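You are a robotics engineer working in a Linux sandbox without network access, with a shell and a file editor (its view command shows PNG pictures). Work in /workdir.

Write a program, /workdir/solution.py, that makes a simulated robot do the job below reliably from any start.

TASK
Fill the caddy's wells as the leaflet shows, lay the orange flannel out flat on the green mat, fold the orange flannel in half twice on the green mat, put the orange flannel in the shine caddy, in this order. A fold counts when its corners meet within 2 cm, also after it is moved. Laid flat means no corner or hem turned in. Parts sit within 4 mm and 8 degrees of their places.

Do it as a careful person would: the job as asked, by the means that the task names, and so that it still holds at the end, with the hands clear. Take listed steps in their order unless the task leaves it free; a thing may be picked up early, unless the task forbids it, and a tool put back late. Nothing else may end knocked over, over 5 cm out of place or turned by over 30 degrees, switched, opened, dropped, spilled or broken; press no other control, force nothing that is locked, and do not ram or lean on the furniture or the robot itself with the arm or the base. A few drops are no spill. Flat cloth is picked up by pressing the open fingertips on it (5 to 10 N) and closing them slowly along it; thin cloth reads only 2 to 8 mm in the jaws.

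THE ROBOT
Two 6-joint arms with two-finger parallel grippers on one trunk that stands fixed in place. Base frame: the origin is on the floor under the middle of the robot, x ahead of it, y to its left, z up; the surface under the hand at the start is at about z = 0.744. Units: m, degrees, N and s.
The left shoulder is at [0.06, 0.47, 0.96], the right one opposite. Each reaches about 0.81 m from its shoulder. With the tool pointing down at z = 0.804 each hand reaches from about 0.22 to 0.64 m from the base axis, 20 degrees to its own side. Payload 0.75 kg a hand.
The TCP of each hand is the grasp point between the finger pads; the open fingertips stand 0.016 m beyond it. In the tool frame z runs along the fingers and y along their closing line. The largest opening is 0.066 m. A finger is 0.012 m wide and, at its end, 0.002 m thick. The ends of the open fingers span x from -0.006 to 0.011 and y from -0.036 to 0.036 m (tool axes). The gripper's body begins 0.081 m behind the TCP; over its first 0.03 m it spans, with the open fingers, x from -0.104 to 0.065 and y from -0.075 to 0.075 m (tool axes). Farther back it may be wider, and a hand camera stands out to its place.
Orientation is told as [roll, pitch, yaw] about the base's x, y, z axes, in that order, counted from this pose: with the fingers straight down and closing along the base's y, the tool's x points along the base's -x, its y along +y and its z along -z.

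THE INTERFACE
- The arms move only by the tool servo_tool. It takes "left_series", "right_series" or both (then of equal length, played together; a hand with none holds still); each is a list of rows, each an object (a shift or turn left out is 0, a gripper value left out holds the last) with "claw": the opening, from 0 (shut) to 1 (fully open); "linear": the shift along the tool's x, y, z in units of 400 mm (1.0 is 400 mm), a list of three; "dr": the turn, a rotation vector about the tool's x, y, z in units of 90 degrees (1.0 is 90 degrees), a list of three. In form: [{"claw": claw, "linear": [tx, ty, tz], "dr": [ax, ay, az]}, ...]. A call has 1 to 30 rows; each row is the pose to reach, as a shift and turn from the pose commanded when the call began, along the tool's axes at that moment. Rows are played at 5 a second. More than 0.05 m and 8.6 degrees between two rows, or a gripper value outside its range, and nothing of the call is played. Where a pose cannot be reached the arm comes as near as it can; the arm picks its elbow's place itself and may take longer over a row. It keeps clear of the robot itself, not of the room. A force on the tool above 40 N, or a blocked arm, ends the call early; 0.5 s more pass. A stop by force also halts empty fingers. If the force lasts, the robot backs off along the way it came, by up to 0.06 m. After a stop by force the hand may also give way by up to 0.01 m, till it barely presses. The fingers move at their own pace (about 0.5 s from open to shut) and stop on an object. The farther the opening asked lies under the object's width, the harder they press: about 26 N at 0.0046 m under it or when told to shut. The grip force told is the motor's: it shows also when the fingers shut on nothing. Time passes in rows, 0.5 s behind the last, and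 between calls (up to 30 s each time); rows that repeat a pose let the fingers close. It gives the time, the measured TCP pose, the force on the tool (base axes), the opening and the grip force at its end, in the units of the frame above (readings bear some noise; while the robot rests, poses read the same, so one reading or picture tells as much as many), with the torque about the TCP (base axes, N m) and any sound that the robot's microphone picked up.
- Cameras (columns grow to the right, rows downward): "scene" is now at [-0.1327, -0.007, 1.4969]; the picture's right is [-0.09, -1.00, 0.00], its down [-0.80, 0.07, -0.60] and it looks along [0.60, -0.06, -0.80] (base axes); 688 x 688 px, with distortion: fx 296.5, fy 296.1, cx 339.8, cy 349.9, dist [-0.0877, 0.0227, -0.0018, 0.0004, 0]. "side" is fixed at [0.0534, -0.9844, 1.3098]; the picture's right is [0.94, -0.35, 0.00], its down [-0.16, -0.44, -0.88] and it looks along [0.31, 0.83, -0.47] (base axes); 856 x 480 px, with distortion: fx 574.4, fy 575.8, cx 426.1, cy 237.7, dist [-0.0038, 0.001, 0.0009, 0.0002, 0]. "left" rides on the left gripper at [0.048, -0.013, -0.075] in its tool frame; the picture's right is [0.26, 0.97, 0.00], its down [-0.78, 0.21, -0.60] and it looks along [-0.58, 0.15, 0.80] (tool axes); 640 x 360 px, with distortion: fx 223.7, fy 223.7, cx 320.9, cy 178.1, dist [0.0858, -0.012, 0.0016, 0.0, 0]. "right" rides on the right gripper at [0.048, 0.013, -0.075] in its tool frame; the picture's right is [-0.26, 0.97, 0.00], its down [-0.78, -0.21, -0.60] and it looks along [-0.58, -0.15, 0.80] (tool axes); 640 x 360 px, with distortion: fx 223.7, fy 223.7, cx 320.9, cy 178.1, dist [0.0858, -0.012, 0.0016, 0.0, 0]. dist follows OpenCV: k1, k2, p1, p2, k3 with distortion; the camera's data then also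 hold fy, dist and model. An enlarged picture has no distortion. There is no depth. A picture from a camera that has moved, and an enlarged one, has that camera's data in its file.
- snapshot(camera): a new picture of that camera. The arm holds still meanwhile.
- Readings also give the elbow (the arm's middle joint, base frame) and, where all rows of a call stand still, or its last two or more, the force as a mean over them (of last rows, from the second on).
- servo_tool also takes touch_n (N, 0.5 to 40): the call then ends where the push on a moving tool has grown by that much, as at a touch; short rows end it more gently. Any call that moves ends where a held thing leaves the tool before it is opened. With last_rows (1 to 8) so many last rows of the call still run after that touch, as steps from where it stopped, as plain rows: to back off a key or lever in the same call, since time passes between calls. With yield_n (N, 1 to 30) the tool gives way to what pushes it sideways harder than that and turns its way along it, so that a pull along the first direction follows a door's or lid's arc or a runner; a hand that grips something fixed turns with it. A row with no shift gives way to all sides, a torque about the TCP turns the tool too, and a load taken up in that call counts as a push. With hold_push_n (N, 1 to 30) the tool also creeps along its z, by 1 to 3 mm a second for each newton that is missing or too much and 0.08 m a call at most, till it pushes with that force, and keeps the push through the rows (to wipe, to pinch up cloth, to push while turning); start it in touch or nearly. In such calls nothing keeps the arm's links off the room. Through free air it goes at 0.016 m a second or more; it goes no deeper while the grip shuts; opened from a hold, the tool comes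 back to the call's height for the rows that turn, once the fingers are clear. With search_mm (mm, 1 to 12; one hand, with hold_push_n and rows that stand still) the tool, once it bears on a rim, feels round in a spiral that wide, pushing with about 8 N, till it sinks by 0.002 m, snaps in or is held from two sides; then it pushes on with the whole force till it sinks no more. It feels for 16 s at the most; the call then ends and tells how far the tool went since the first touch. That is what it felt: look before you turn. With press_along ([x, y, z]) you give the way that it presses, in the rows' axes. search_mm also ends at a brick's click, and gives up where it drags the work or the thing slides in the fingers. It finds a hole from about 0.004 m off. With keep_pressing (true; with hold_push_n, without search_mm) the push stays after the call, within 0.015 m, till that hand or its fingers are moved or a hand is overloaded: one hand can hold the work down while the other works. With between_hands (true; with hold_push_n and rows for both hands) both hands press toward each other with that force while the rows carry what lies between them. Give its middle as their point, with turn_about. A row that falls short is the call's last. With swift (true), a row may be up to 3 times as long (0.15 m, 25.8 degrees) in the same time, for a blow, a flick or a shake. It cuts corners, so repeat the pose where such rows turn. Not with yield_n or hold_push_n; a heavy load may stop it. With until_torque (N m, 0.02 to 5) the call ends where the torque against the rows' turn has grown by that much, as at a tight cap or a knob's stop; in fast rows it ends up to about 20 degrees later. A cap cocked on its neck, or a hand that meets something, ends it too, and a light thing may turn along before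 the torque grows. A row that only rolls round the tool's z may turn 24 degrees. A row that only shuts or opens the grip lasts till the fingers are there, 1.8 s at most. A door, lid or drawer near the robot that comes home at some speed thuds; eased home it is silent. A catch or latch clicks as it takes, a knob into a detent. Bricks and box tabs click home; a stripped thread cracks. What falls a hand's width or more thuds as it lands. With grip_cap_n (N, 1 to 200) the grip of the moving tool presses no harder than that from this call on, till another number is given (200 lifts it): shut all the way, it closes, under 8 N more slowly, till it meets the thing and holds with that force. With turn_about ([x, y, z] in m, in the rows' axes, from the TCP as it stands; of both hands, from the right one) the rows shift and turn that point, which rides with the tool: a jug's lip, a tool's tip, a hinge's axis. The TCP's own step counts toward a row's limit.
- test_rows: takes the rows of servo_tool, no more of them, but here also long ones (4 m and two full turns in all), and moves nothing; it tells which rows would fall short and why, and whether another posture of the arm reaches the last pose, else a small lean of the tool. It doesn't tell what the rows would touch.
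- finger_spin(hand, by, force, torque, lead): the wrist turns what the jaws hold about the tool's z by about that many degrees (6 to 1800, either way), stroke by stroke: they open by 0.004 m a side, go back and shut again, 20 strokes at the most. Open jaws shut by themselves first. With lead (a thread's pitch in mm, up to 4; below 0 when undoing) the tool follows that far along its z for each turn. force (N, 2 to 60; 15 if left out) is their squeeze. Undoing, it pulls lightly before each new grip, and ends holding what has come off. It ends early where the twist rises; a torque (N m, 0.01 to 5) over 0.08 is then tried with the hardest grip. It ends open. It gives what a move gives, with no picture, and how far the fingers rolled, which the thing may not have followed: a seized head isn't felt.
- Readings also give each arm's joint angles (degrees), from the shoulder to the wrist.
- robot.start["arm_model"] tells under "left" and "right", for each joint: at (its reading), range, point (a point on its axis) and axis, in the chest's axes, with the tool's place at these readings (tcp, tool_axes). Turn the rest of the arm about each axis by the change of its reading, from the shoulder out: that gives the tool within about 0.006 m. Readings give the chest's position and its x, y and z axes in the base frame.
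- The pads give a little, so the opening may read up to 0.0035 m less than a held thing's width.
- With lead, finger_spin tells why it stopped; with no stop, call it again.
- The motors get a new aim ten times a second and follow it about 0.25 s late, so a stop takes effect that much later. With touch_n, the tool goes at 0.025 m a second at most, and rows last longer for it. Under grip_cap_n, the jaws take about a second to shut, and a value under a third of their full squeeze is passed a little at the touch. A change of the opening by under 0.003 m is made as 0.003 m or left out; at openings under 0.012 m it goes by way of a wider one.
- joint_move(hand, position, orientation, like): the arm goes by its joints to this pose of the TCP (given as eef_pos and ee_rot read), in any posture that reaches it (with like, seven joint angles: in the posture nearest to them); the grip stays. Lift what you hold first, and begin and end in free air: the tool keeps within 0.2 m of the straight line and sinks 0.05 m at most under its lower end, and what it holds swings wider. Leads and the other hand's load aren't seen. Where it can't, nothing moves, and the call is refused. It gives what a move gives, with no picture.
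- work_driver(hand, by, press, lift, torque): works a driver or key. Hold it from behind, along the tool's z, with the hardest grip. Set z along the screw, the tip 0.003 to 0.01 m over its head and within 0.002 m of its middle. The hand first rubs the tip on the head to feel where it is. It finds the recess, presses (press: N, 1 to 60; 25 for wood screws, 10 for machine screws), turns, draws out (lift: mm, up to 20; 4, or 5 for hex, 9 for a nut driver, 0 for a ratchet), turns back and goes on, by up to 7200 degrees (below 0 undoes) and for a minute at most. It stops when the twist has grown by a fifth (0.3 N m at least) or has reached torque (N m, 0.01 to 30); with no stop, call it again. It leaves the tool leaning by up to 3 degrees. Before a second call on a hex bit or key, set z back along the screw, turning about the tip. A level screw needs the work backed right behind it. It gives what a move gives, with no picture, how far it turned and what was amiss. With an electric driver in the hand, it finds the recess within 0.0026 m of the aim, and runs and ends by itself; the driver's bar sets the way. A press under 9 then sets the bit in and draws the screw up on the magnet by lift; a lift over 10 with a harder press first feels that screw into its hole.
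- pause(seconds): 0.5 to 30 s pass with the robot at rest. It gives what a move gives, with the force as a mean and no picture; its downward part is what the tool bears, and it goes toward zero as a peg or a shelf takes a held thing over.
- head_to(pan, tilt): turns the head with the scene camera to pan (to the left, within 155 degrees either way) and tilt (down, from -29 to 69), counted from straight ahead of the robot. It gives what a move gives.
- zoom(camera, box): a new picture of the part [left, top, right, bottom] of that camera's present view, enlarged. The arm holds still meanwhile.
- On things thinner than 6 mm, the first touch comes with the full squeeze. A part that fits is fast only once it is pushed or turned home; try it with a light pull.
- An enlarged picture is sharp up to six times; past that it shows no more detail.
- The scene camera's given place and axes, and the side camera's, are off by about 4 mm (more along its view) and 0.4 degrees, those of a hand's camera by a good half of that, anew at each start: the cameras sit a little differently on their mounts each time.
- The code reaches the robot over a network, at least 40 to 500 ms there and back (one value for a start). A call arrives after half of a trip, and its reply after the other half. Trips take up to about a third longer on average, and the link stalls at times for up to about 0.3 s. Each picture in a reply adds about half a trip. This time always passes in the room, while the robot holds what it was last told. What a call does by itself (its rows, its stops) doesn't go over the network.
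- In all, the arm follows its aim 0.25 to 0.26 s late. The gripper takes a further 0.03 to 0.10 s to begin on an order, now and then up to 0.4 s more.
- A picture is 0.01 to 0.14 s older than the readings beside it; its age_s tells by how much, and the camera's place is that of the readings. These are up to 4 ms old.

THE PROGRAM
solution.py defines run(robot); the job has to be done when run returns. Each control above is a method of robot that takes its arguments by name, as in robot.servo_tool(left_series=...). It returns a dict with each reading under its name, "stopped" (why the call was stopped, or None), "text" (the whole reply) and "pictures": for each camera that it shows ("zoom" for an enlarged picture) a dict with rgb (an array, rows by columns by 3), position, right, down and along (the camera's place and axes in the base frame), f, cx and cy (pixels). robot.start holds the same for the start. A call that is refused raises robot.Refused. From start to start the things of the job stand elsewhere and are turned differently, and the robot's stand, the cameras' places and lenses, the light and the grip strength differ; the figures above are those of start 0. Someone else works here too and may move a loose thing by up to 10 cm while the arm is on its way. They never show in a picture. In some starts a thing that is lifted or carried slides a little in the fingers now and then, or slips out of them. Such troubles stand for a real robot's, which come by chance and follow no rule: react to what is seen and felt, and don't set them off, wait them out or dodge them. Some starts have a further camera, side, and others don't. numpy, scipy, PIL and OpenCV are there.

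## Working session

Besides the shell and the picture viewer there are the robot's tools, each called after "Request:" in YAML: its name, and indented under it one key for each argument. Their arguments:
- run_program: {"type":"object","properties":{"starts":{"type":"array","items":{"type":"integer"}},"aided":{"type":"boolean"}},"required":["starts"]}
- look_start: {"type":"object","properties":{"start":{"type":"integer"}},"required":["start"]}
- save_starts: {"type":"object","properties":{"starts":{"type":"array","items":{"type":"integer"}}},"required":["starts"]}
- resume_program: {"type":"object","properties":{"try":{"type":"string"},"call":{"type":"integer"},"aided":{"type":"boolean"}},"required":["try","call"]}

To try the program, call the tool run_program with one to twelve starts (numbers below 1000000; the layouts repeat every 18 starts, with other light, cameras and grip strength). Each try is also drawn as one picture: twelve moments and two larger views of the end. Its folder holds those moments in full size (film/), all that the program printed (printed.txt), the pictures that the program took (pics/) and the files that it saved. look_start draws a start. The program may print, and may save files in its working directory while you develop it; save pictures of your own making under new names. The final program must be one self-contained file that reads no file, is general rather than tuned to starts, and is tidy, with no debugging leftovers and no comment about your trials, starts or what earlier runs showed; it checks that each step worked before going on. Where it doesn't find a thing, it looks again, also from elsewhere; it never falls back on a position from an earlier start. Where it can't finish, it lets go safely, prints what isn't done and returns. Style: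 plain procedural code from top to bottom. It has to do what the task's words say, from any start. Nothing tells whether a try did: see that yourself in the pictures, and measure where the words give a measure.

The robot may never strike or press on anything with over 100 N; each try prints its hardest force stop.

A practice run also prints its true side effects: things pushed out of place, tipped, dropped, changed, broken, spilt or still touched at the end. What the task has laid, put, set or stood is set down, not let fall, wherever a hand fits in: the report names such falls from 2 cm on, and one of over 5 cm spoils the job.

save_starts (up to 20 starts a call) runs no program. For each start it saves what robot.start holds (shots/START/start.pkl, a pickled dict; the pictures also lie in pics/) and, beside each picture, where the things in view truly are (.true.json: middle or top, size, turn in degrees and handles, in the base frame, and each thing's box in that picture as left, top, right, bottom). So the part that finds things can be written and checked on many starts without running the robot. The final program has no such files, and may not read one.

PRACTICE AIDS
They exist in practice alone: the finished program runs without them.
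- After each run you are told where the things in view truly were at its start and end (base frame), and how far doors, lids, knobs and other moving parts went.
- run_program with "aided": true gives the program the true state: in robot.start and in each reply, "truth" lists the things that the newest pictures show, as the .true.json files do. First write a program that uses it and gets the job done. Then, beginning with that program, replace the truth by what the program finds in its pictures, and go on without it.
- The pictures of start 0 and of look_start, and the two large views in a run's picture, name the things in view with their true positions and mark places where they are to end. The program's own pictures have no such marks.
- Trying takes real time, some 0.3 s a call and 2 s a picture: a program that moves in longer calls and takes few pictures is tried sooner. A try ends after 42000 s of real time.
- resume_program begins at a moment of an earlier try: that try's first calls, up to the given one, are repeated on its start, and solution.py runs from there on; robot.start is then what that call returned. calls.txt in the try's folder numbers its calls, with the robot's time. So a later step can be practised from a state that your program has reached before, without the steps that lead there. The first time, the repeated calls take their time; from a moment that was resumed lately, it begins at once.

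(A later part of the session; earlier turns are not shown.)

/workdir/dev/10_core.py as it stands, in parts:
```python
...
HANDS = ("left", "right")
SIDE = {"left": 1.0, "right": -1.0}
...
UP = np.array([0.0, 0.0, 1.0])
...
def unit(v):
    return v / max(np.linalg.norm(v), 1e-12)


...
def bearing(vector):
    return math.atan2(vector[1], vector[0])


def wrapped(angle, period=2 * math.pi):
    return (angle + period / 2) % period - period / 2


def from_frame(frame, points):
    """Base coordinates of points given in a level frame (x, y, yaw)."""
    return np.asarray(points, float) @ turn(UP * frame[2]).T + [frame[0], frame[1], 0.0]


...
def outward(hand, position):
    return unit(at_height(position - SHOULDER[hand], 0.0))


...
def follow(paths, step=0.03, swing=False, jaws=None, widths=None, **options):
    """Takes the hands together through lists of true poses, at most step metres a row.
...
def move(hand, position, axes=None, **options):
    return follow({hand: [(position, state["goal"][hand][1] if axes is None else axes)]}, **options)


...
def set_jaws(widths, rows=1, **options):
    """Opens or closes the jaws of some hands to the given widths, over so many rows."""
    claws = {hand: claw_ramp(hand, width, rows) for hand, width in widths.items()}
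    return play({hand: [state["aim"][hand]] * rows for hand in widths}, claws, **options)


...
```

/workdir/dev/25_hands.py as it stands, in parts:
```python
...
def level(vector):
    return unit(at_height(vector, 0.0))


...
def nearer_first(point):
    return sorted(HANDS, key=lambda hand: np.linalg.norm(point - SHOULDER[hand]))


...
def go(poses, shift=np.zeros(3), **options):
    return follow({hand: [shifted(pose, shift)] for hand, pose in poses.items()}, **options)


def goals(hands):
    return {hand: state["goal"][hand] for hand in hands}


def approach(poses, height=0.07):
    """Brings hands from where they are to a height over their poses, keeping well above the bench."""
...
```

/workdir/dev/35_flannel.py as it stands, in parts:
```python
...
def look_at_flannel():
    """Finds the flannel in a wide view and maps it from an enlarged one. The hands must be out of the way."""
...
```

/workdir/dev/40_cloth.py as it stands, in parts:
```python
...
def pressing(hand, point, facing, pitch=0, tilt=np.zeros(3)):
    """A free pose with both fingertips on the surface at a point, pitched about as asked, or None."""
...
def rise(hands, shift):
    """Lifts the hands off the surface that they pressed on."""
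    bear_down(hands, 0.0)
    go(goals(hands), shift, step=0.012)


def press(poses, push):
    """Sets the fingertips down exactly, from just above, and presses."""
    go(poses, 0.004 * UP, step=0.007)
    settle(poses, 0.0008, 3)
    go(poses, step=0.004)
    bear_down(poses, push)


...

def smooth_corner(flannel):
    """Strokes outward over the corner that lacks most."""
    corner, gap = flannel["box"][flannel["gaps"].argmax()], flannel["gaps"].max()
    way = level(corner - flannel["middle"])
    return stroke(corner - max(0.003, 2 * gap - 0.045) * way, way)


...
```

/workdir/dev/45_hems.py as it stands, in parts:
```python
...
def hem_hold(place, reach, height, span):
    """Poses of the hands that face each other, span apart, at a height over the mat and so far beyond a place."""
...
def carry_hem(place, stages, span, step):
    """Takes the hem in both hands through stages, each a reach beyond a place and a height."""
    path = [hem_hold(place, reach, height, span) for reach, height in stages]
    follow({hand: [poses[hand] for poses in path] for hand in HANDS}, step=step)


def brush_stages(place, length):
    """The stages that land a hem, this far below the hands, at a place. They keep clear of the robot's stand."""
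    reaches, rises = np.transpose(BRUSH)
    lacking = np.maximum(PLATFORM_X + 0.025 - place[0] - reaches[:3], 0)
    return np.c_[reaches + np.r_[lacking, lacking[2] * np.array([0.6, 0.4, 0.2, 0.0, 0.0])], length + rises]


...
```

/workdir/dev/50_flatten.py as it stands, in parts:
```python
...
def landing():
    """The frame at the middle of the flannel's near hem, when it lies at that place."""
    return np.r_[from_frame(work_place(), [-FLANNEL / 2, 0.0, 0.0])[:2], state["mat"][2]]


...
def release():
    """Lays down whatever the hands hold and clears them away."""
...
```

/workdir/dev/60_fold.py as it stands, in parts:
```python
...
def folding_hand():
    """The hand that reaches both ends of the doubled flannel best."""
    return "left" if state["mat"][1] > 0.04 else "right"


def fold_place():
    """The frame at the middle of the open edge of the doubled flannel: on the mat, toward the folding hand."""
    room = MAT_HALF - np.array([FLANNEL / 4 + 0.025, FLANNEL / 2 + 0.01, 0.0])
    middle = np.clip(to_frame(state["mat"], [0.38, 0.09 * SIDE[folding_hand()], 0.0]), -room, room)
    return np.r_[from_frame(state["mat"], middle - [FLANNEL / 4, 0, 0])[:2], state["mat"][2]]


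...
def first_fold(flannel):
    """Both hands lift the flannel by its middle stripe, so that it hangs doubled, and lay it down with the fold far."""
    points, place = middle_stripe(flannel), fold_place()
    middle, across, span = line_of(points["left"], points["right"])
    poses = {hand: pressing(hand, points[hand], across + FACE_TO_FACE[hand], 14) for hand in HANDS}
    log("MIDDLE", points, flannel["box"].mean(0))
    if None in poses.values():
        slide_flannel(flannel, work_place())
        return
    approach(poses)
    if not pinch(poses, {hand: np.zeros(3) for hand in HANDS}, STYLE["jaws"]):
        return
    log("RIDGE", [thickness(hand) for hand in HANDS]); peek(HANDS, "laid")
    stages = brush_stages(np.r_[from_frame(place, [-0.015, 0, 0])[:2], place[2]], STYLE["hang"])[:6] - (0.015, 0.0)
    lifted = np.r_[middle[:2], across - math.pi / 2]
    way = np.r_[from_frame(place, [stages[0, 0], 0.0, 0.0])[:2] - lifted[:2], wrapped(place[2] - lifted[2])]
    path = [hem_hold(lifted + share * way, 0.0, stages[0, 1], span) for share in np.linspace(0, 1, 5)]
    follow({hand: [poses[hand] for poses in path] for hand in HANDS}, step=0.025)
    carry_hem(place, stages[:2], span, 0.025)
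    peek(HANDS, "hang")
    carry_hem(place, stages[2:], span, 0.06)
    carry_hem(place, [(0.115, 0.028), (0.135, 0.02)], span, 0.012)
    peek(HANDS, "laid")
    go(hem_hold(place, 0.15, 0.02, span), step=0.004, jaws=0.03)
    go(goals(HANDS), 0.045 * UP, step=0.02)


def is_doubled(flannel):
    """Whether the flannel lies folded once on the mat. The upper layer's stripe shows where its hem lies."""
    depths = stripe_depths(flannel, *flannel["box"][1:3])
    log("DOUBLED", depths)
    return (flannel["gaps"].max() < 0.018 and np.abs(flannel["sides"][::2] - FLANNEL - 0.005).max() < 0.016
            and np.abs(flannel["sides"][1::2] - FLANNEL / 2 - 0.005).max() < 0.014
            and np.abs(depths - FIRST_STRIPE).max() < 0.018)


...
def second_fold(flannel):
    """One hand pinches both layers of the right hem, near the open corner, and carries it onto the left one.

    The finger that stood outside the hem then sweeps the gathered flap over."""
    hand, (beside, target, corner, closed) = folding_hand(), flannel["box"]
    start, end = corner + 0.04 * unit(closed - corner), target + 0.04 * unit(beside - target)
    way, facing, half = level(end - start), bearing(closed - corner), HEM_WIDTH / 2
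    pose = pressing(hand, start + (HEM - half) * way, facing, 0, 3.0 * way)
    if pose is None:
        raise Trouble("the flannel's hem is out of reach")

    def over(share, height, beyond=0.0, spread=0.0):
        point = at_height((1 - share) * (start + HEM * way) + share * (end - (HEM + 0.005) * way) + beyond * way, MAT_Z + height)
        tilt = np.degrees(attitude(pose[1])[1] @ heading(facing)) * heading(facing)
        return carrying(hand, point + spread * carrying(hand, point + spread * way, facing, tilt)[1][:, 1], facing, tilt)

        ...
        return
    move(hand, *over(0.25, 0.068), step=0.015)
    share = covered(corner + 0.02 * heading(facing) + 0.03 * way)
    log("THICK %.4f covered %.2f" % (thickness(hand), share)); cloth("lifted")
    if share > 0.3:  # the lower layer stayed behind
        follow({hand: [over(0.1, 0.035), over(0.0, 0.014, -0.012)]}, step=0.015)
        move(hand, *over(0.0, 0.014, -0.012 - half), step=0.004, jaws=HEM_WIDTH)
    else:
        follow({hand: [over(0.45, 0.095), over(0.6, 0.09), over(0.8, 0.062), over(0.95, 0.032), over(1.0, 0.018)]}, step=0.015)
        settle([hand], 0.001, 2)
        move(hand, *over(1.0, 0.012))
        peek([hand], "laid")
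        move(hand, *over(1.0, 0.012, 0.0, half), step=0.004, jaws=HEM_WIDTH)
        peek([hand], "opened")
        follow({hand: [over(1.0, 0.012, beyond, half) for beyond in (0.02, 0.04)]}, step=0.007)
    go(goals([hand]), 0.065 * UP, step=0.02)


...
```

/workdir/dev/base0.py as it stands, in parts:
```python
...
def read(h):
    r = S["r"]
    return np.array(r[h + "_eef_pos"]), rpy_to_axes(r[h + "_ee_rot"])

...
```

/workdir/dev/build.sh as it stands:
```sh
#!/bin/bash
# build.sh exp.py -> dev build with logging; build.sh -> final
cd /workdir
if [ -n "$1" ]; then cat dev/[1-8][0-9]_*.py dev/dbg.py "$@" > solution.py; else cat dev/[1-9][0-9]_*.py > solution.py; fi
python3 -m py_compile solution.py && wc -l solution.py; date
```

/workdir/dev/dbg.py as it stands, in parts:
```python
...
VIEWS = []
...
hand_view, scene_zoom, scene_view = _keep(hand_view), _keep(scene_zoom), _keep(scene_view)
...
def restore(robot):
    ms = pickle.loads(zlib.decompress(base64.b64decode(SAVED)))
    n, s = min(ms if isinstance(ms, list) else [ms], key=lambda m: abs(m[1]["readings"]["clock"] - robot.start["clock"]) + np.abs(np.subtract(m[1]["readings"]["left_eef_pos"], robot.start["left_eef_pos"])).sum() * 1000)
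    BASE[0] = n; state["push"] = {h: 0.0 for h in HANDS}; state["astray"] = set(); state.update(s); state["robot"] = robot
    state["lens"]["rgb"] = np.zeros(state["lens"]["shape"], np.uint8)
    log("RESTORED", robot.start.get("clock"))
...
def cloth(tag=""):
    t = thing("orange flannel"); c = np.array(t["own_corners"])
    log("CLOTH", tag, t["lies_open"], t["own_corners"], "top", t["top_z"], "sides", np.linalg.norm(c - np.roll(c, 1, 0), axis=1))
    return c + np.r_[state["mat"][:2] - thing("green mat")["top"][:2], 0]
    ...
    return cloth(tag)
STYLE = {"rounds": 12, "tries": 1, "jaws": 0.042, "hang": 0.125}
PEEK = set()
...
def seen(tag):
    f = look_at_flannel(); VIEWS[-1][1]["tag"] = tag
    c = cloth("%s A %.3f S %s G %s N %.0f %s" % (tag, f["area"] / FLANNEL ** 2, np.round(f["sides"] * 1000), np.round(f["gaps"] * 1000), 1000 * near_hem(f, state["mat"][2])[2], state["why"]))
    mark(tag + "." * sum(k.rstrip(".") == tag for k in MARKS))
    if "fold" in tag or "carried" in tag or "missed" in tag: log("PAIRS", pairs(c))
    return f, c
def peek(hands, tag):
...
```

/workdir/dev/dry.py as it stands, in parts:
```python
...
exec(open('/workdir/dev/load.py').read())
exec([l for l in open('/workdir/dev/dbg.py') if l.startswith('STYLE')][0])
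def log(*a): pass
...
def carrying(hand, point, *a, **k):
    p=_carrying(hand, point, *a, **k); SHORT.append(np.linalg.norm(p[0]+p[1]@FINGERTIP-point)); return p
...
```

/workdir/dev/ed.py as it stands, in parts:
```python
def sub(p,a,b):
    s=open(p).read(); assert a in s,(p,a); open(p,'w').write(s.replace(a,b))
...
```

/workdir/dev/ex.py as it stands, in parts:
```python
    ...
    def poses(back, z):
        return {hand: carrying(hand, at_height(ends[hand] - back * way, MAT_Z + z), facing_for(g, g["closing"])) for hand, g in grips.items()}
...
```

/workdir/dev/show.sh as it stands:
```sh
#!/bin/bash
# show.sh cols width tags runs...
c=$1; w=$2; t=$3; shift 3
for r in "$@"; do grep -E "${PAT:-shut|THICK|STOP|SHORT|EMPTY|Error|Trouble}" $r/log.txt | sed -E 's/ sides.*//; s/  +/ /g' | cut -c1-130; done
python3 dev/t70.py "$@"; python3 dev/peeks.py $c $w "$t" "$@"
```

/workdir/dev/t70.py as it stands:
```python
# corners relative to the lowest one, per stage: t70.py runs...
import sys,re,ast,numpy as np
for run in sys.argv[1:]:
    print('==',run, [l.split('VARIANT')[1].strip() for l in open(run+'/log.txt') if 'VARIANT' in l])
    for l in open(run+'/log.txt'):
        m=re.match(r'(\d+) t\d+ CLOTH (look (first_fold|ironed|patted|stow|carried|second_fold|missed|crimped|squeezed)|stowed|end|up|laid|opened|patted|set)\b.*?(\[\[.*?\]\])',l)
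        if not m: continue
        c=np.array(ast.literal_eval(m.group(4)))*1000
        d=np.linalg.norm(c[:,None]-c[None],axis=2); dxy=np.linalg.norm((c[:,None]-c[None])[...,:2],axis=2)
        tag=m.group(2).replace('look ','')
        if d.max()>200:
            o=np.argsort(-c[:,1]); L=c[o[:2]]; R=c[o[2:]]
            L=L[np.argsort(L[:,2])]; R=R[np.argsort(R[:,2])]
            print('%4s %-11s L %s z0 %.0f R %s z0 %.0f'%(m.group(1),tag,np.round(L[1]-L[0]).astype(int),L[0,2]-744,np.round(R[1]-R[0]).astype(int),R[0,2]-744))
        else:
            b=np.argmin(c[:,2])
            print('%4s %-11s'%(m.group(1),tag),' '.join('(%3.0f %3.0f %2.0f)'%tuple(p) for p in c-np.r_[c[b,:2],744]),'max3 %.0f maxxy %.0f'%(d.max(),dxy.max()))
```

```bash
cd /workdir && sed -n 150,459p dev/10_core.py
```

```text
def attitude(axes):
    """The facing and the lean of these tool axes."""
    lean = math.acos(min(-axes[2, 2], 1.0)) * unit(at_height(axes[:, 2], 0.0))
    return bearing(turn(np.cross(UP, lean)) @ -axes[:, 0]), lean


def outward(hand, position):
    return unit(at_height(position - SHOULDER[hand], 0.0))


# ---------------------------------------------------------------- moving

def command(name, **arguments):
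    reply = getattr(state["robot"], name)(**arguments)
    if "left_eef_pos" in reply:
        state["readings"] = reply
    return reply


def read_pose(hand):
    readings = state["readings"]
    axes = Rotation.from_euler("xyz", readings[hand + "_ee_rot"], degrees=True).as_matrix() @ FINGERS_DOWN
    return np.array(readings[hand + "_eef_pos"]), axes


def read_joints(hand):
    return joints_of(hand, *read_pose(hand))


def hand_pose(hand):
    """Where the tool truly is."""
    return true_pose(hand, read_joints(hand), state["errors"][hand])


def opening(hand):
    return state["readings"][hand + "_grip_width"]


def give(hand, q):
    """How far each joint gives way for each newton that pushes the fingertips up."""
    heights = [(position + axes @ FINGERTIP)[2] for position, axes in (pose_of(hand, q + step) for step in 1e-5 * np.eye(7, 6))]
    return (np.array(heights[:6]) - heights[6]) / 1e-5 / JOINT_STIFFNESS


def motor_aim(hand, q, going):
    """The pose to command so that the soft joints, going this way, come to rest at readings q."""
    aim = q - JOINT_SOFTNESS * gravity_load(hand, q) + JOINT_FRICTION * going + state["trim"][hand]
    return pose_of(hand, aim - state["push"][hand] * give(hand, q) if state["push"][hand] else aim)


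def play(aims, claws=None, **options):
    """Plays lists of commanded poses, for one hand or both, in one call."""
    series = {}
    for hand, poses in aims.items():
        origin, frame = state["aim"][hand]
        rows = [{"linear": (frame.T @ (position - origin) / 0.4).tolist(),
                 "dr": (frame.T @ turn_between(frame, axes) / (math.pi / 2)).tolist()} for position, axes in poses]
        for row, claw in zip(rows, (claws or {}).get(hand, [])):
            row["claw"] = float(np.clip(claw, 0.0, 1.0))
        series[hand + "_series"] = rows
    reply = command("servo_tool", **series, **options)
    short = re.search(r"hand out of reach.*?row (\d+)", reply["text"])
    for hand, poses in aims.items():
        state["aim"][hand] = poses[int(short[1]) - 1 if short else -1]
        if reply["stopped"]:
            take_stock(hand)
        elif short:
            state["goal"][hand] = hand_pose(hand)
            state["astray"].add(hand)
    return dict(reply, stopped=reply["stopped"] or short)


def take_stock(hand):
    """Takes the pose that the readings tell as the goal, after a call that ended at a place of its own."""
    state["goal"][hand] = hand_pose(hand)
    state["going"][hand], state["push"][hand] = np.zeros(6), 0.0
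    state["aim"][hand] = motor_aim(hand, read_joints(hand), 0.0)
    state["astray"].add(hand)


def blend(hand, start, end, share, swing):
    """A pose between two others: on the straight line, or swinging round the shoulder.

    The wrist rolls the way that its range allows, which is not always the shorter one."""
    first, last = start[0] - SHOULDER[hand], end[0] - SHOULDER[hand]
    angle = wrapped(bearing(last) - bearing(first))
    (facing, lean), (end_facing, end_lean) = attitude(start[1]), attitude(end[1])
    roll = wrapped(end_facing - bearing(last)) - wrapped(facing - bearing(first))
    swung, whole = turn(UP * angle * share * swing), turn(-UP * angle * swing)
    return (SHOULDER[hand] + swung @ (first + share * (whole @ last - first)),
            tool_axes(facing + share * (angle + roll), swung @ (lean + share * (whole @ end_lean - lean))))


def follow(paths, step=0.03, swing=False, jaws=None, widths=None, **options):
    """Takes the hands together through lists of true poses, at most step metres a row.

    With jaws, their opening changes evenly to that width on the way; widths gives an opening for each row."""
    aims = {hand: [] for hand in paths}
    for leg in range(len(next(iter(paths.values())))):
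        ends = {hand: (state["goal"][hand], path[leg]) for hand, path in paths.items()}
        count = 1
        for hand, (start, end) in ends.items():
            middle = blend(hand, start, end, 0.5, swing)
            for a, b in ((start, middle), (middle, end)):
                count = max(count, math.ceil(2 * np.linalg.norm(b[0] - a[0]) / step - 1e-6),
                            math.ceil(2 * np.linalg.norm(turn_between(a[1], b[1])) / 0.11))
        for hand, (start, end) in ends.items():
            last = readings_for(hand, *start)
            for row in range(1, count + 1):
                q = readings_for(hand, *blend(hand, start, end, row / count, swing))
                state["going"][hand] = np.clip(state["going"][hand] + (q - last) / 0.002, -1, 1)
                aims[hand].append(motor_aim(hand, q, state["going"][hand]))
                last = q
            state["goal"][hand] = end
    aims = short_rows(aims)
    rows = len(next(iter(aims.values())))
    claws = {} if jaws is None else {hand: claw_ramp(hand, jaws, rows) for hand in aims}
    if widths is not None:
        claws = {hand: np.r_[widths, [widths[-1]] * rows][:rows] / FULL_OPENING for hand in aims}
    for first in range(0, rows, 30):
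        reply = play({hand: poses[first:first + 30] for hand, poses in aims.items()},
                     {hand: ramp[first:first + 30] for hand, ramp in claws.items()}, **options)
        if reply["stopped"]:
            break
    return reply


def claw_ramp(hand, width, rows):
    return np.linspace(opening(hand), width, rows + 1)[1:] / FULL_OPENING


def short_rows(aims):
    """Splits the rows that would be too long to be played."""
    split = {hand: [] for hand in aims}
    for row in range(len(next(iter(aims.values())))):
        ends = {hand: (poses[row - 1] if row else state["aim"][hand], poses[row]) for hand, poses in aims.items()}
        count = math.ceil(max(max(np.linalg.norm(b[0] - a[0]) / 0.049, np.linalg.norm(turn_between(a[1], b[1])) / 0.147,
                                  1.0) for a, b in ends.values()))
        for hand, (start, end) in ends.items():
            split[hand] += [blend(hand, start, end, (k + 1) / count, False) for k in range(count)]
    return split


def move(hand, position, axes=None, **options):
    return follow({hand: [(position, state["goal"][hand][1] if axes is None else axes)]}, **options)


def settle(hands, tolerance=0.001, tries=4):
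    """Nudges the joints until the hands rest at their goals, within a tolerance or one for each axis."""
    for _ in range(tries):
        aims = {}
        for hand in hands:
            if np.linalg.norm((hand_pose(hand)[0] - state["goal"][hand][0]) / tolerance) > 1:
                wanted = readings_for(hand, *state["goal"][hand])
                miss = wanted - read_joints(hand)
                miss[np.abs(miss) < 0.0006] = 0.0
                reverse = miss * state["going"][hand] < 0
                state["trim"][hand] = np.clip(state["trim"][hand] + np.where(reverse, 0.5, 1.0) * miss, -0.04, 0.04)
                state["going"][hand] = np.where(miss != 0, np.sign(miss) * np.where(reverse, 0.7, 1.0),
                                                state["going"][hand])
                aims[hand] = [motor_aim(hand, wanted, state["going"][hand])]
        if not aims:
            break
        play(short_rows(aims))


def set_jaws(widths, rows=1, **options):
    """Opens or closes the jaws of some hands to the given widths, over so many rows."""
    claws = {hand: claw_ramp(hand, width, rows) for hand, width in widths.items()}
    return play({hand: [state["aim"][hand]] * rows for hand in widths}, claws, **options)


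def reset_aim(hand):
    """Commands the present goal outright, so that the commanded pose is known again. Only in free air."""
    state["trim"][hand] = np.zeros(6)
    position, axes = motor_aim(hand, readings_for(hand, *state["goal"][hand]), state["going"][hand])
    angles = Rotation.from_matrix(axes @ FINGERS_DOWN).as_euler("xyz", degrees=True)
    try:
        command("joint_move", hand=hand, position=position.tolist(), orientation=angles.tolist(),
                like=state["readings"][hand + "_joint angles"])
        state["aim"][hand] = (position, axes)
        state["astray"].discard(hand)
    except state["robot"].Refused:
        take_stock(hand)


def park(hands):
    """Lifts the hands and swings them aside, out of the scene camera's view of the bench."""
    paths = {}
    for hand in hands:
        position, axes = state["goal"][hand]
        state["trim"][hand] = np.zeros(6)
        out = outward(hand, position)
        span = min((position - SHOULDER[hand]) @ out, 0.4)
        facing = math.radians(35) * SIDE[hand]
        rest = at_height(SHOULDER[hand] + 0.27 * heading(facing), 1.06)
        if np.linalg.norm(position - rest) > 0.08:
            paths[hand] = [(at_height(SHOULDER[hand] + span * out, 1.0), tool_axes(bearing(out))),
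                           (rest, tool_axes(facing))]
    if paths:
        follow(paths, step=0.04, swing=True)
    for hand in sorted(state["astray"] & set(hands)):
        reset_aim(hand)


# ---------------------------------------------------------------- cameras

def camera_axes(view):
    return np.array([view["right"], view["down"], view["along"]]).T


def placed(view, position, axes):
    return dict(view, position=position, right=axes[:, 0], down=axes[:, 1], along=axes[:, 2])


def project(view, points):
    local = (np.asarray(points, float) - view["position"]) @ camera_axes(view)
    depth = np.maximum(local[..., 2], 1e-3)
    x, y = np.clip(local[..., 0] / depth, -2, 2), np.clip(local[..., 1] / depth, -2, 2)
    k1, k2, p1, p2, k3 = view.get("dist", np.zeros(5))
    r2 = x * x + y * y
    scale = 1 + r2 * (k1 + r2 * (k2 + r2 * k3))
    u = x * scale + 2 * p1 * x * y + p2 * (r2 + 2 * x * x)
    v = y * scale + p1 * (r2 + 2 * y * y) + 2 * p2 * x * y
    return np.stack([view["f"] * u + view["cx"], view.get("fy", view["f"]) * v + view["cy"]], -1)


def sight_lines(view, pixels):
    matrix = np.array([[view["f"], 0, view["cx"]], [0, view.get("fy", view["f"]), view["cy"]], [0, 0, 1]])
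    flat = cv2.undistortPoints(np.array(pixels, float).reshape(-1, 1, 2), matrix,
                               np.array(view.get("dist", np.zeros(5)), float))[:, 0]
    return np.c_[flat, np.ones(len(flat))] @ camera_axes(view).T


def on_level(view, pixels, z):
    """Where the lines of sight through pixels meet a level plane."""
    lines = sight_lines(view, pixels)
    return view["position"] + lines * ((z - view["position"][2]) / lines[:, 2])[:, None]


def sample(image, pixels):
    """Values of a picture at pixels; zero outside it."""
    shape = pixels.shape[:-1]
    flat = pixels.reshape(-1, 2).astype(np.float32)
    grid = np.resize(flat, (-(-max(len(flat), 1) // 1024), 1024, 2))
    values = cv2.remap(image, grid, None, cv2.INTER_LINEAR)
    return values.reshape((-1,) + image.shape[2:])[:len(flat)].reshape(shape + image.shape[2:])


def level_grid(low, high, cell, z):
    xs, ys = np.meshgrid(np.arange(low[0], high[0], cell), np.arange(low[1], high[1], cell), indexing="ij")
    return np.stack([xs, ys, np.full_like(xs, z)], -1)


def corrected_scene(view, errors):
    return placed(view, view["position"] + errors[:3], turn(errors[3:6]) @ camera_axes(view))


def scene_view():
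    view = command("snapshot", camera="scene")["pictures"]["scene"]
    state["lens"] = view
    return corrected_scene(view, state["scene errors"])


def scene_zoom(points):
    """An enlarged picture from the scene camera that holds these points."""
    pixels = project(corrected_scene(state["lens"], state["scene errors"]), points)
    size = np.array(state["lens"]["rgb"].shape[1::-1], float)
    half = min(max(np.ptp(pixels, axis=0).max() / 2, size[0] / 12), size.min() / 2)
    middle = np.clip((pixels.min(0) + pixels.max(0)) / 2, half, size - half)
    view = command("zoom", camera="scene", box=np.r_[middle - half, middle + half].tolist())["pictures"]["zoom"]
    return corrected_scene(view, state["scene errors"])


def corrected_hand(view, errors):
    position, axes = true_pose(view["hand"], view["joints"], errors)
    mount, mount_axes = state["mount"][view["hand"]]
    mount, mount_axes = mount + errors[24:27], turn(errors[27:30]) @ mount_axes
    return dict(placed(view, position + axes @ mount, axes @ mount_axes), mount=(mount, mount_axes),
                tool=(position, axes))


def in_tool_frame(view):
    return placed(view, *view["mount"])


def hand_view(hand, box=None):
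    """A picture from a hand's camera, or an enlarged part of it."""
    if box is None:
        view = command("snapshot", camera=hand)["pictures"][hand]
    else:
        view = command("zoom", camera=hand, box=[float(v) for v in box])["pictures"]["zoom"]
    mount, mount_axes = state["mount"][hand]
    axes = Rotation.from_matrix(camera_axes(view) @ mount_axes.T).as_matrix()
    view = dict(view, hand=hand, opening=opening(hand), joints=joints_of(hand, view["position"] - axes @ mount, axes))
    return corrected_hand(view, state["errors"][hand])


def begin(robot):
    state.update(robot=robot, readings=robot.start, lens=robot.start["pictures"]["scene"], goal={}, going={}, aim={},
                 mount={}, errors={hand: np.zeros(30) for hand in HANDS}, trim={hand: np.zeros(6) for hand in HANDS})
    state["scene errors"], state["push"], state["astray"] = np.zeros(6), {hand: 0.0 for hand in HANDS}, set()
    for hand in HANDS:
        view, (position, axes) = robot.start["pictures"][hand], read_pose(hand)
        state["mount"][hand] = (axes.T @ (view["position"] - position),
                                Rotation.from_matrix(axes.T @ camera_axes(view)).as_matrix())
        take_stock(hand)
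        reset_aim(hand)
```

```bash
cd /workdir && cat dev/peeks.py && python3 dev/peeks.py 4 400 "look hang,look laid,look opened,look first,look second,look patted" runs/096_start1
```

```text
# peeks.py cols width tags(comma) run:from-to ... : montage of tagged views
exec(open('dev/load.py').read())
cols,w,tags=int(sys.argv[1]),int(sys.argv[2]),sys.argv[3].split(','); ims=[]
for a in sys.argv[4:]:
    run,_,rng=a.partition(':'); lo,hi=map(int,rng.split('-')) if rng else (0,1e9)
    calls,views,st=load_run(run)
    for v in views:
        n=int(os.path.basename(v['file']).split('_')[0])
        if lo<=n<=hi and v.get('tag','').startswith(tuple(tags)):
            im=v['rgb']; h=int(w*im.shape[0]/im.shape[1]); im=cv2.resize(im,(w,h),interpolation=cv2.INTER_AREA)
            cv2.putText(im,'%d:%d %s'%(num(run),n,v.get('tag','')),(2,12),0,.42,(255,255,0),1,cv2.LINE_AA); ims.append(im)
rows=[ims[i:i+cols] for i in range(0,len(ims),cols)]; out=[]
for r in rows:
    h=max(i.shape[0] for i in r); row=np.zeros((h,w*cols,3),np.uint8)
    for j,i in enumerate(r): row[:i.shape[0],j*w:j*w+w]=i
    out.append(row)
saveim('pics/m.png',np.vstack(out))
```

View /workdir/pics/m.png

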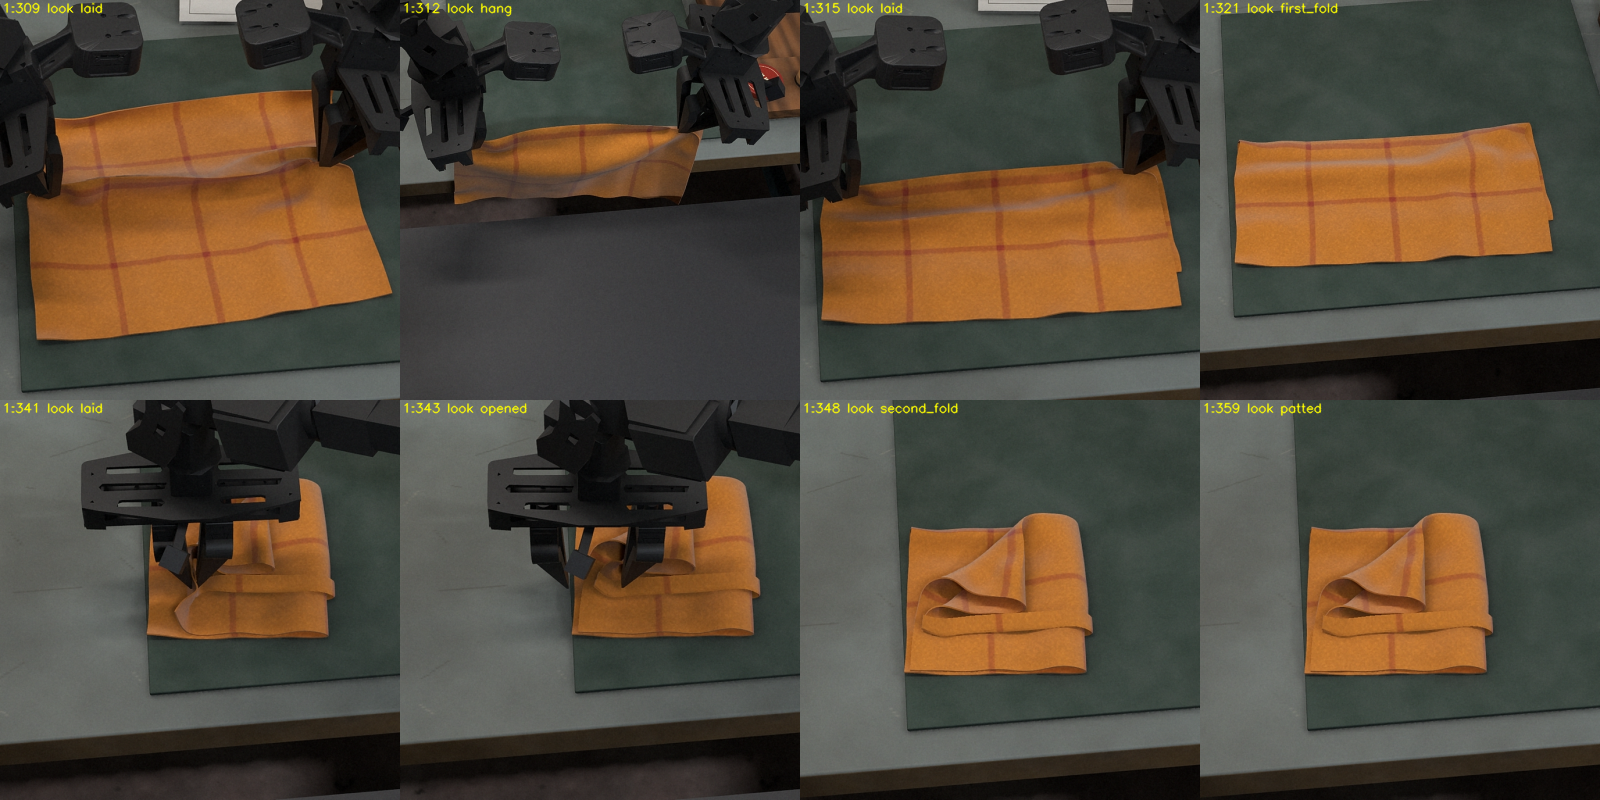

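```bash
cd /workdir && cat dev/ed.py
python3 - <<'E'
exec(open('dev/ed.py').read())
s=open('dev/60_fold.py').read()
a=s.index('    stages = brush_stages(np.r_[from_frame(place, [-0.015'); b=s.index('def is_doubled')
s=s[:a]+'''    first = max(0.262 - place[0], -0.11)  # the hems have to brush the mat for long, or they tuck under
    lifted = np.r_[middle[:2], across - math.pi / 2]
    way = np.r_[from_frame(place, [first, 0.0, 0.0])[:2] - lifted[:2], wrapped(place[2] - lifted[2])]
    path = [hem_hold(lifted + share * way, 0.0, 0.145, span) for share in np.linspace(0, 1, 5)]
    follow({hand: [poses[hand] for poses in path] for hand in HANDS}, step=0.025)
    carry_hem(place, [(first, 0.126)], span, 0.01)
    peek(HANDS, "hang")
    carry_hem(place, [(0.06, 0.078), (0.095, 0.04), (0.115, 0.02)], span, 0.02)
    peek(HANDS, "laid")
    go(hem_hold(place, 0.13, 0.02, span), step=0.004, jaws=0.03)
    go(goals(HANDS), 0.045 * UP, step=0.02)


'''+s[b:]
s=s.replace("[0.38, 0.09 * SIDE[folding_hand()], 0.0]","[0.4, 0.09 * SIDE[folding_hand()], 0.0]")
s=s.replace("corner + 0.04 * unit(closed - corner), target + 0.04 * unit(beside - target)","corner + STYLE['grip'] * unit(closed - corner), target + STYLE['grip'] * unit(beside - target)")
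s=s.replace("""        return carrying(hand, point + spread * carrying(hand, point + spread * way, facing, tilt)[1][:, 1], facing, tilt)""",
"""        lead = math.radians(STYLE["lead"]) * np.interp(share, (0.0, 0.25, 0.6, 0.95), (0.0, 1.0, 1.0, 0.0))
        return carrying(hand, point + spread * carrying(hand, point + spread * way, facing, tilt)[1][:, 1], facing + lead, tilt)""")
s=s.replace("""        follow({hand: [over(0.45, 0.095), over(0.6, 0.09), over(0.8, 0.062), over(0.95, 0.032), over(1.0, 0.018)]}, step=0.015)
""","""        if "carry" in PEEK:
            for stage in ((0.25, 0.068), (0.45, 0.095), (0.6, 0.09), (0.8, 0.062), (0.95, 0.032), (1.0, 0.018)):
                move(hand, *over(*stage), step=0.015); hand_view(hand); VIEWS[-1][1]["tag"] = "s carry"
        else:
            follow({hand: [over(0.45, 0.095), over(0.6, 0.09), over(0.8, 0.062), over(0.95, 0.032), over(1.0, 0.018)]}, step=0.015)
""")
open('dev/60_fold.py','w').write(s)
s=open('dev/dbg.py').read()
s=s.replace('"hang": 0.125}','"grip": 0.04, "lead": 0}')
open('dev/dbg.py','w').write(s)
E
cat > dev/e49.py <<'E'

@guarded
def run(robot):
    restore(robot); PEEK.update(["opened", "laid", "hang", "carry"])
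    first_fold(look_at_flannel()); release()
    f = seen("look first_fold")[0]; is_doubled(f)
    second_fold(f); release()
    f = seen("look second_fold")[0]
E
dev/build.sh dev/_state.py dev/e49.py; cat dev/25_hands.py | sed -n 1,126p | grep -n "def " ; python3 dev/dry.py 0 f1 f2 2>&1 | tail -8
```

```text
def sub(p,a,b):
    s=open(p).read(); assert a in s,(p,a); open(p,'w').write(s.replace(a,b))
def between(p,a,b,new):
    s=open(p).read(); i=s.index(a); j=s.index(b,i) if b else len(s); open(p,'w').write(s[:i]+new+s[j:])
2364 solution.py
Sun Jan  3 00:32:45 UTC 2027
11:def tips_at(point, axes):
15:def tips_of(hand):
20:def shifted(pose, shift):
24:def level(vector):
28:def other(hand):
32:def nearer_first(point):
36:def surface_at(points):
46:def is_free(hand, position, axes, width=0.05):
61:def leaning(hand, point, facing, toward, leans, tilt=np.zeros(3)):
70:def carrying(hand, point, facing, tilt=np.zeros(3), least=0):
82:def apart(poses):
89:def go(poses, shift=np.zeros(3), **options):
93:def goals(hands):
97:def approach(poses, height=0.07):
107:def push_down(hands, push):
116:def pitched(facing, pitch):
120:def facing_of(hand):
124:def held_point(hand):
ERR arter(); second_fold(rect((x+.0675,y,yaw),.135,.27))
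                                                            ~~~~~~~~~~~^^^^^^^^^^^^^^^^^^^^^^^^^^^^^^^^
  File "/workdir/dev/60_fold.py", line 94, in second_fold
    if "carry" in PEEK:
                  ^^^^
NameError: name 'PEEK' is not defined

f2 16 [0]  r q2< 51 q4   -0..  3 q5  46.. 85 q6    4.. 51 j  6 x0.310 short 0 clash 0
```

Request:
resume_program:
  try: "093_start1"
  call: 253
  aided: true

```text
start 1: the program ran to its end; ended at 441 s after 62 calls; force stops 0; side effects: none; picture: runs/097_start1/film.png
truly, at the start (base frame, m): wax tin middle [0.344, 0.299, 0.753], turned -88.0 degrees; dauber middle [0.312, 0.089, 0.779], turned -42.0 degrees; cream jar middle [0.4, 0.086, 0.764], turned -93.0 degrees; edge dye bottle middle [0.374, 0.156, 0.777], turned -101.0 degrees; orange flannel middle [0.636, 0.19, 0.753], its own corners [[0.668, 0.173, 0.741], [0.637, 0.086, 0.741], [0.622, 0.079, 0.749], [0.544, 0.26, 0.741]], 37% lying open; green mat top [0.495, -0.135, 0.744], turned -90.0 degrees; caddy top [0.525, -0.46, 0.746], turned -90.0 degrees; shine caddy middle [0.485, -0.46, 0.756], turned -90.0 degrees; leaflet middle [0.767, -0.334, 0.873], turned -96.0 degrees
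truly, at the end (base frame, m): wax tin middle [0.383, -0.379, 0.759], turned -155.0 degrees; dauber middle [0.383, -0.442, 0.785], turned -168.0 degrees; cream jar middle [0.383, -0.501, 0.77], turned 134.0 degrees; edge dye bottle middle [0.384, -0.559, 0.783], turned 126.0 degrees; orange flannel middle [0.399, -0.037, 0.751], its own corners [[0.34, 0.043, 0.749], [0.342, 0.037, 0.75], [0.353, 0.03, 0.754], [0.343, 0.03, 0.745]], 27% lying open; green mat top [0.495, -0.135, 0.744], turned -90.0 degrees; caddy top [0.526, -0.462, 0.746], turned -90.0 degrees; dark heel lift middle [0.394, 0.623, 0.761], turned 0.0 degrees; rubber top piece middle [0.394, 0.535, 0.762], turned 0.0 degrees; steel shank middle [0.43, 0.473, 0.76], turned 0.0 degrees; dark heel lift middle [0.494, 0.623, 0.761], turned 0.0 degrees; leather sole middle [0.495, 0.723, 0.768], turned 0.0 degrees; cork filler middle [0.497, 0.536, 0.76], turned 0.0 degrees; parts board middle [0.495, 0.615, 0.756], turned -90.0 degrees; shine caddy middle [0.486, -0.462, 0.756], turned -90.0 degrees; heel dowel middle [0.523, 0.475, 0.769], turned 0.0 degrees
```

```bash
cd /workdir && dev/show.sh 4 400 "look hang,look laid,look opened,look first,look second,look patted,s carry" runs/097_start1
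```

```text
265 t381 shut left [0.4698 0.0157 0.7481] miss [-0.5 0.3 -0.2] lean 16 Fz 9.7 w 0.0033 4.4
265 t381 shut right [ 0.4897 -0.2099 0.7474] miss [ 0.1 -2.7 -0.8] lean 14 Fz 10.3 w 0.0086 20.3
288 t415 shut right [ 0.3739 -0.2174 0.7474] miss [ 4. -6. -0.1] lean 3 Fz 15.3 w 0.0069 12.7
292 t419 THICK 0.0031 covered 0.00
== runs/097_start1 []
 268 laid        L [230   6  10] z0 8 R [221   7  10] z0 5
 273 laid        L [-2 12  8] z0 1 R [-19  16   4] z0 1
 278 first_fold  L [-1 13  9] z0 1 R [-20  16   4] z0 1
 308 laid        ( -2  13 10) (  3  -2 25) ( 20 -20 28) (  0   0  1) max3 44 maxxy 40
 310 opened      ( -3  13  8) ( -1   7  9) ( 12  -6 21) (  0   0  1) max3 27 maxxy 24
 315 second_fold ( -3  13  5) ( -1   7  6) ( 10   0 10) (  0   0  1) max3 19 maxxy 18
```

View /workdir/pics/m.png

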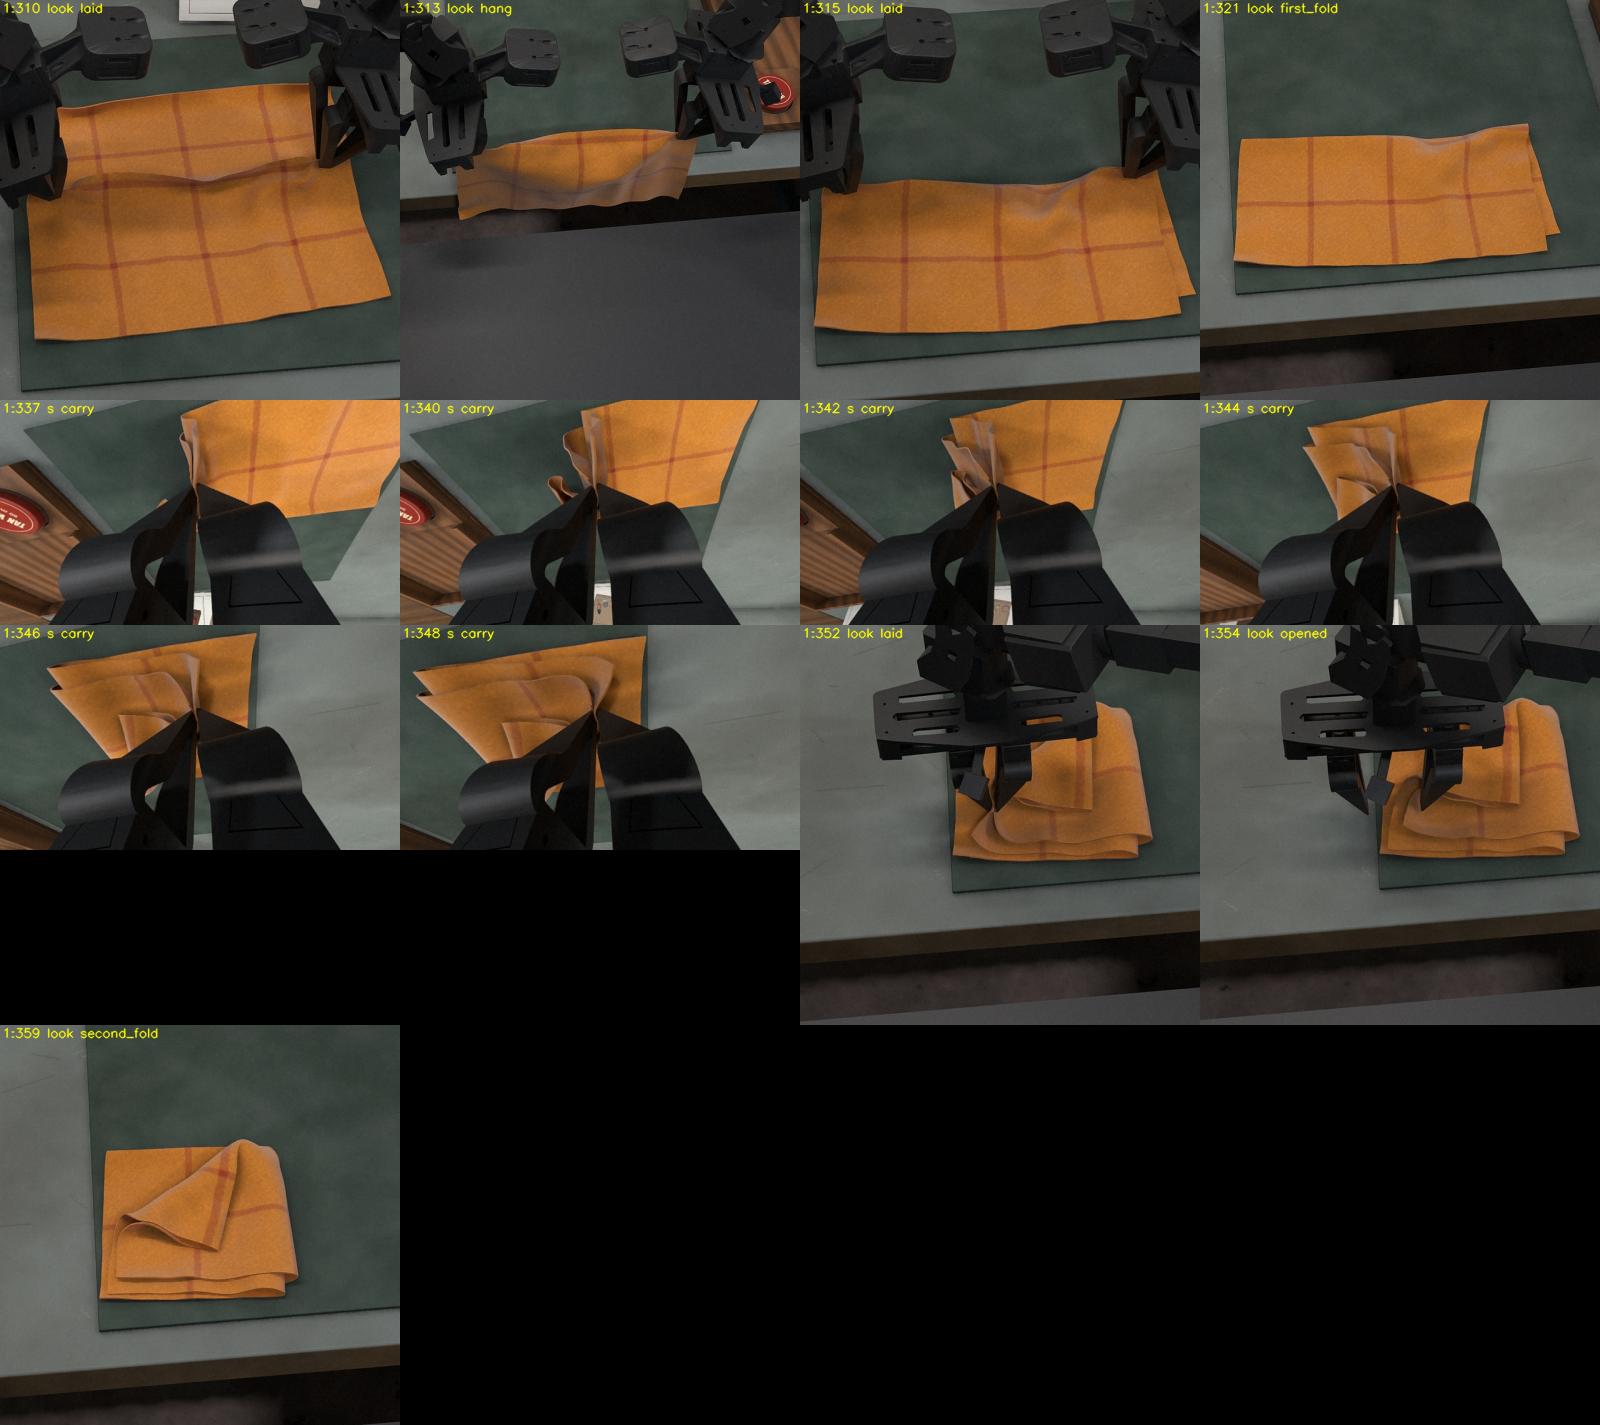

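```bash
cd /workdir
python3 - <<'E'
exec(open('dev/ed.py').read())
sub('dev/40_cloth.py','def smooth_corner','''def crimp(point, way):
    """Raises a low ridge at a point and opens it again, so that a hem that stood up beside it lies down."""
    for pitch, hand in itertools.product((0, 14, 28), nearer_first(point)):
        facing = bearing(way) + math.copysign(math.pi / 2, np.cross(way, outward(hand, point))[2])
        pose = pressing(hand, point, facing, pitch)
        if pose is not None:
            approach({hand: pose})
            go({hand: pose}, 0.03 * UP, step=0.02, jaws=0.038)
            press({hand: pose}, 8.0)
            peek([hand], "push"); hand_view(hand); VIEWS[-1][1]["tag"] = "s crimp"; cloth("set")
            set_jaws({hand: 0.022}, 8)
            peek([hand], "shut"); hand_view(hand); VIEWS[-1][1]["tag"] = "s crimp"; cloth("set")
            set_jaws({hand: 0.042}, 8)
            hand_view(hand); VIEWS[-1][1]["tag"] = "s crimp"; cloth("set")
            rise([hand], 0.06 * UP)
            return


def smooth_corner''')
E
cat > dev/e49.py <<'E'

@guarded
def run(robot):
    restore(robot); PEEK.update(["opened", "carry", "push", "shut"]); STYLE["grip"] = 0.062
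    first_fold(look_at_flannel()); release()
    PEEK.difference_update(["push", "shut"])
    f = seen("look first_fold")[0]; is_doubled(f)
    second_fold(f); release()
    f = seen("look second_fold")[0]
    c, ex, ey = f["box"][1], level(f["box"][0] - f["box"][1]), level(f["box"][2] - f["box"][1])
    crimp(c + 0.032 * ey + 0.02 * ex, ey); release()
    f = seen("look crimped")[0]
    crimp(c + 0.032 * ex + 0.02 * ey, ex); release()
    f = seen("look crimped")[0]
E
dev/build.sh dev/_state.py dev/e49.py; grep -h "CLOTH look round" runs/093*/log.txt | python3 -c "
import sys,re,ast,numpy as np
for l in sys.stdin:
    A=float(re.search(r' A (\S+)',l)[1])
    if A<.97: continue
    c=np.array(ast.literal_eval(re.search(r'\[\[.*?\]\]',l)[0]))*1000
    print(l.split()[0],A,'diag diff %.0f'%(np.linalg.norm(c[0]-c[2])-np.linalg.norm(c[1]-c[3])),np.round(np.linalg.norm(c-np.roll(c,1,0),axis=1)),c[:,2]-744)
"
```

```text
2388 solution.py
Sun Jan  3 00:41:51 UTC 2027
253 1.052 diag diff 6 [266. 272. 262. 272.] [ 8.  5. 15. 17.]
276 1.064 diag diff 11 [268. 264. 268. 276.] [ 1. 10.  1.  2.]
401 1.017 diag diff 49 [258. 239. 235. 273.] [17.  3.  1. 12.]
415 1.021 diag diff 24 [259. 256. 250. 273.] [17. 16.  1. 12.]
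467 1.027 diag diff 37 [256. 245. 240. 272.] [15. 11.  7. 10.]
264 1.016 diag diff 9 [270. 270. 268. 261.] [1. 1. 3. 1.]
263 1.031 diag diff 15 [260. 269. 274. 267.] [ 9.  4.  2. 20.]
307 1.058 diag diff 4 [263. 271. 268. 265.] [ 1. 13.  9.  1.]
282 1.043 diag diff 20 [265. 273. 274. 261.] [ 8.  4.  1. 17.]
287 1.055 diag diff 3 [271. 272. 265. 260.] [ 1. 11. 16.  8.]
295 1.066 diag diff 15 [267. 275. 270. 269.] [ 1.  3. 10. 17.]
250 1.05 diag diff 18 [256. 273. 266. 258.] [ 8.  5. 14. 24.]
274 1.064 diag diff 15 [269. 271. 262. 272.] [14. 14.  1.  1.]
```

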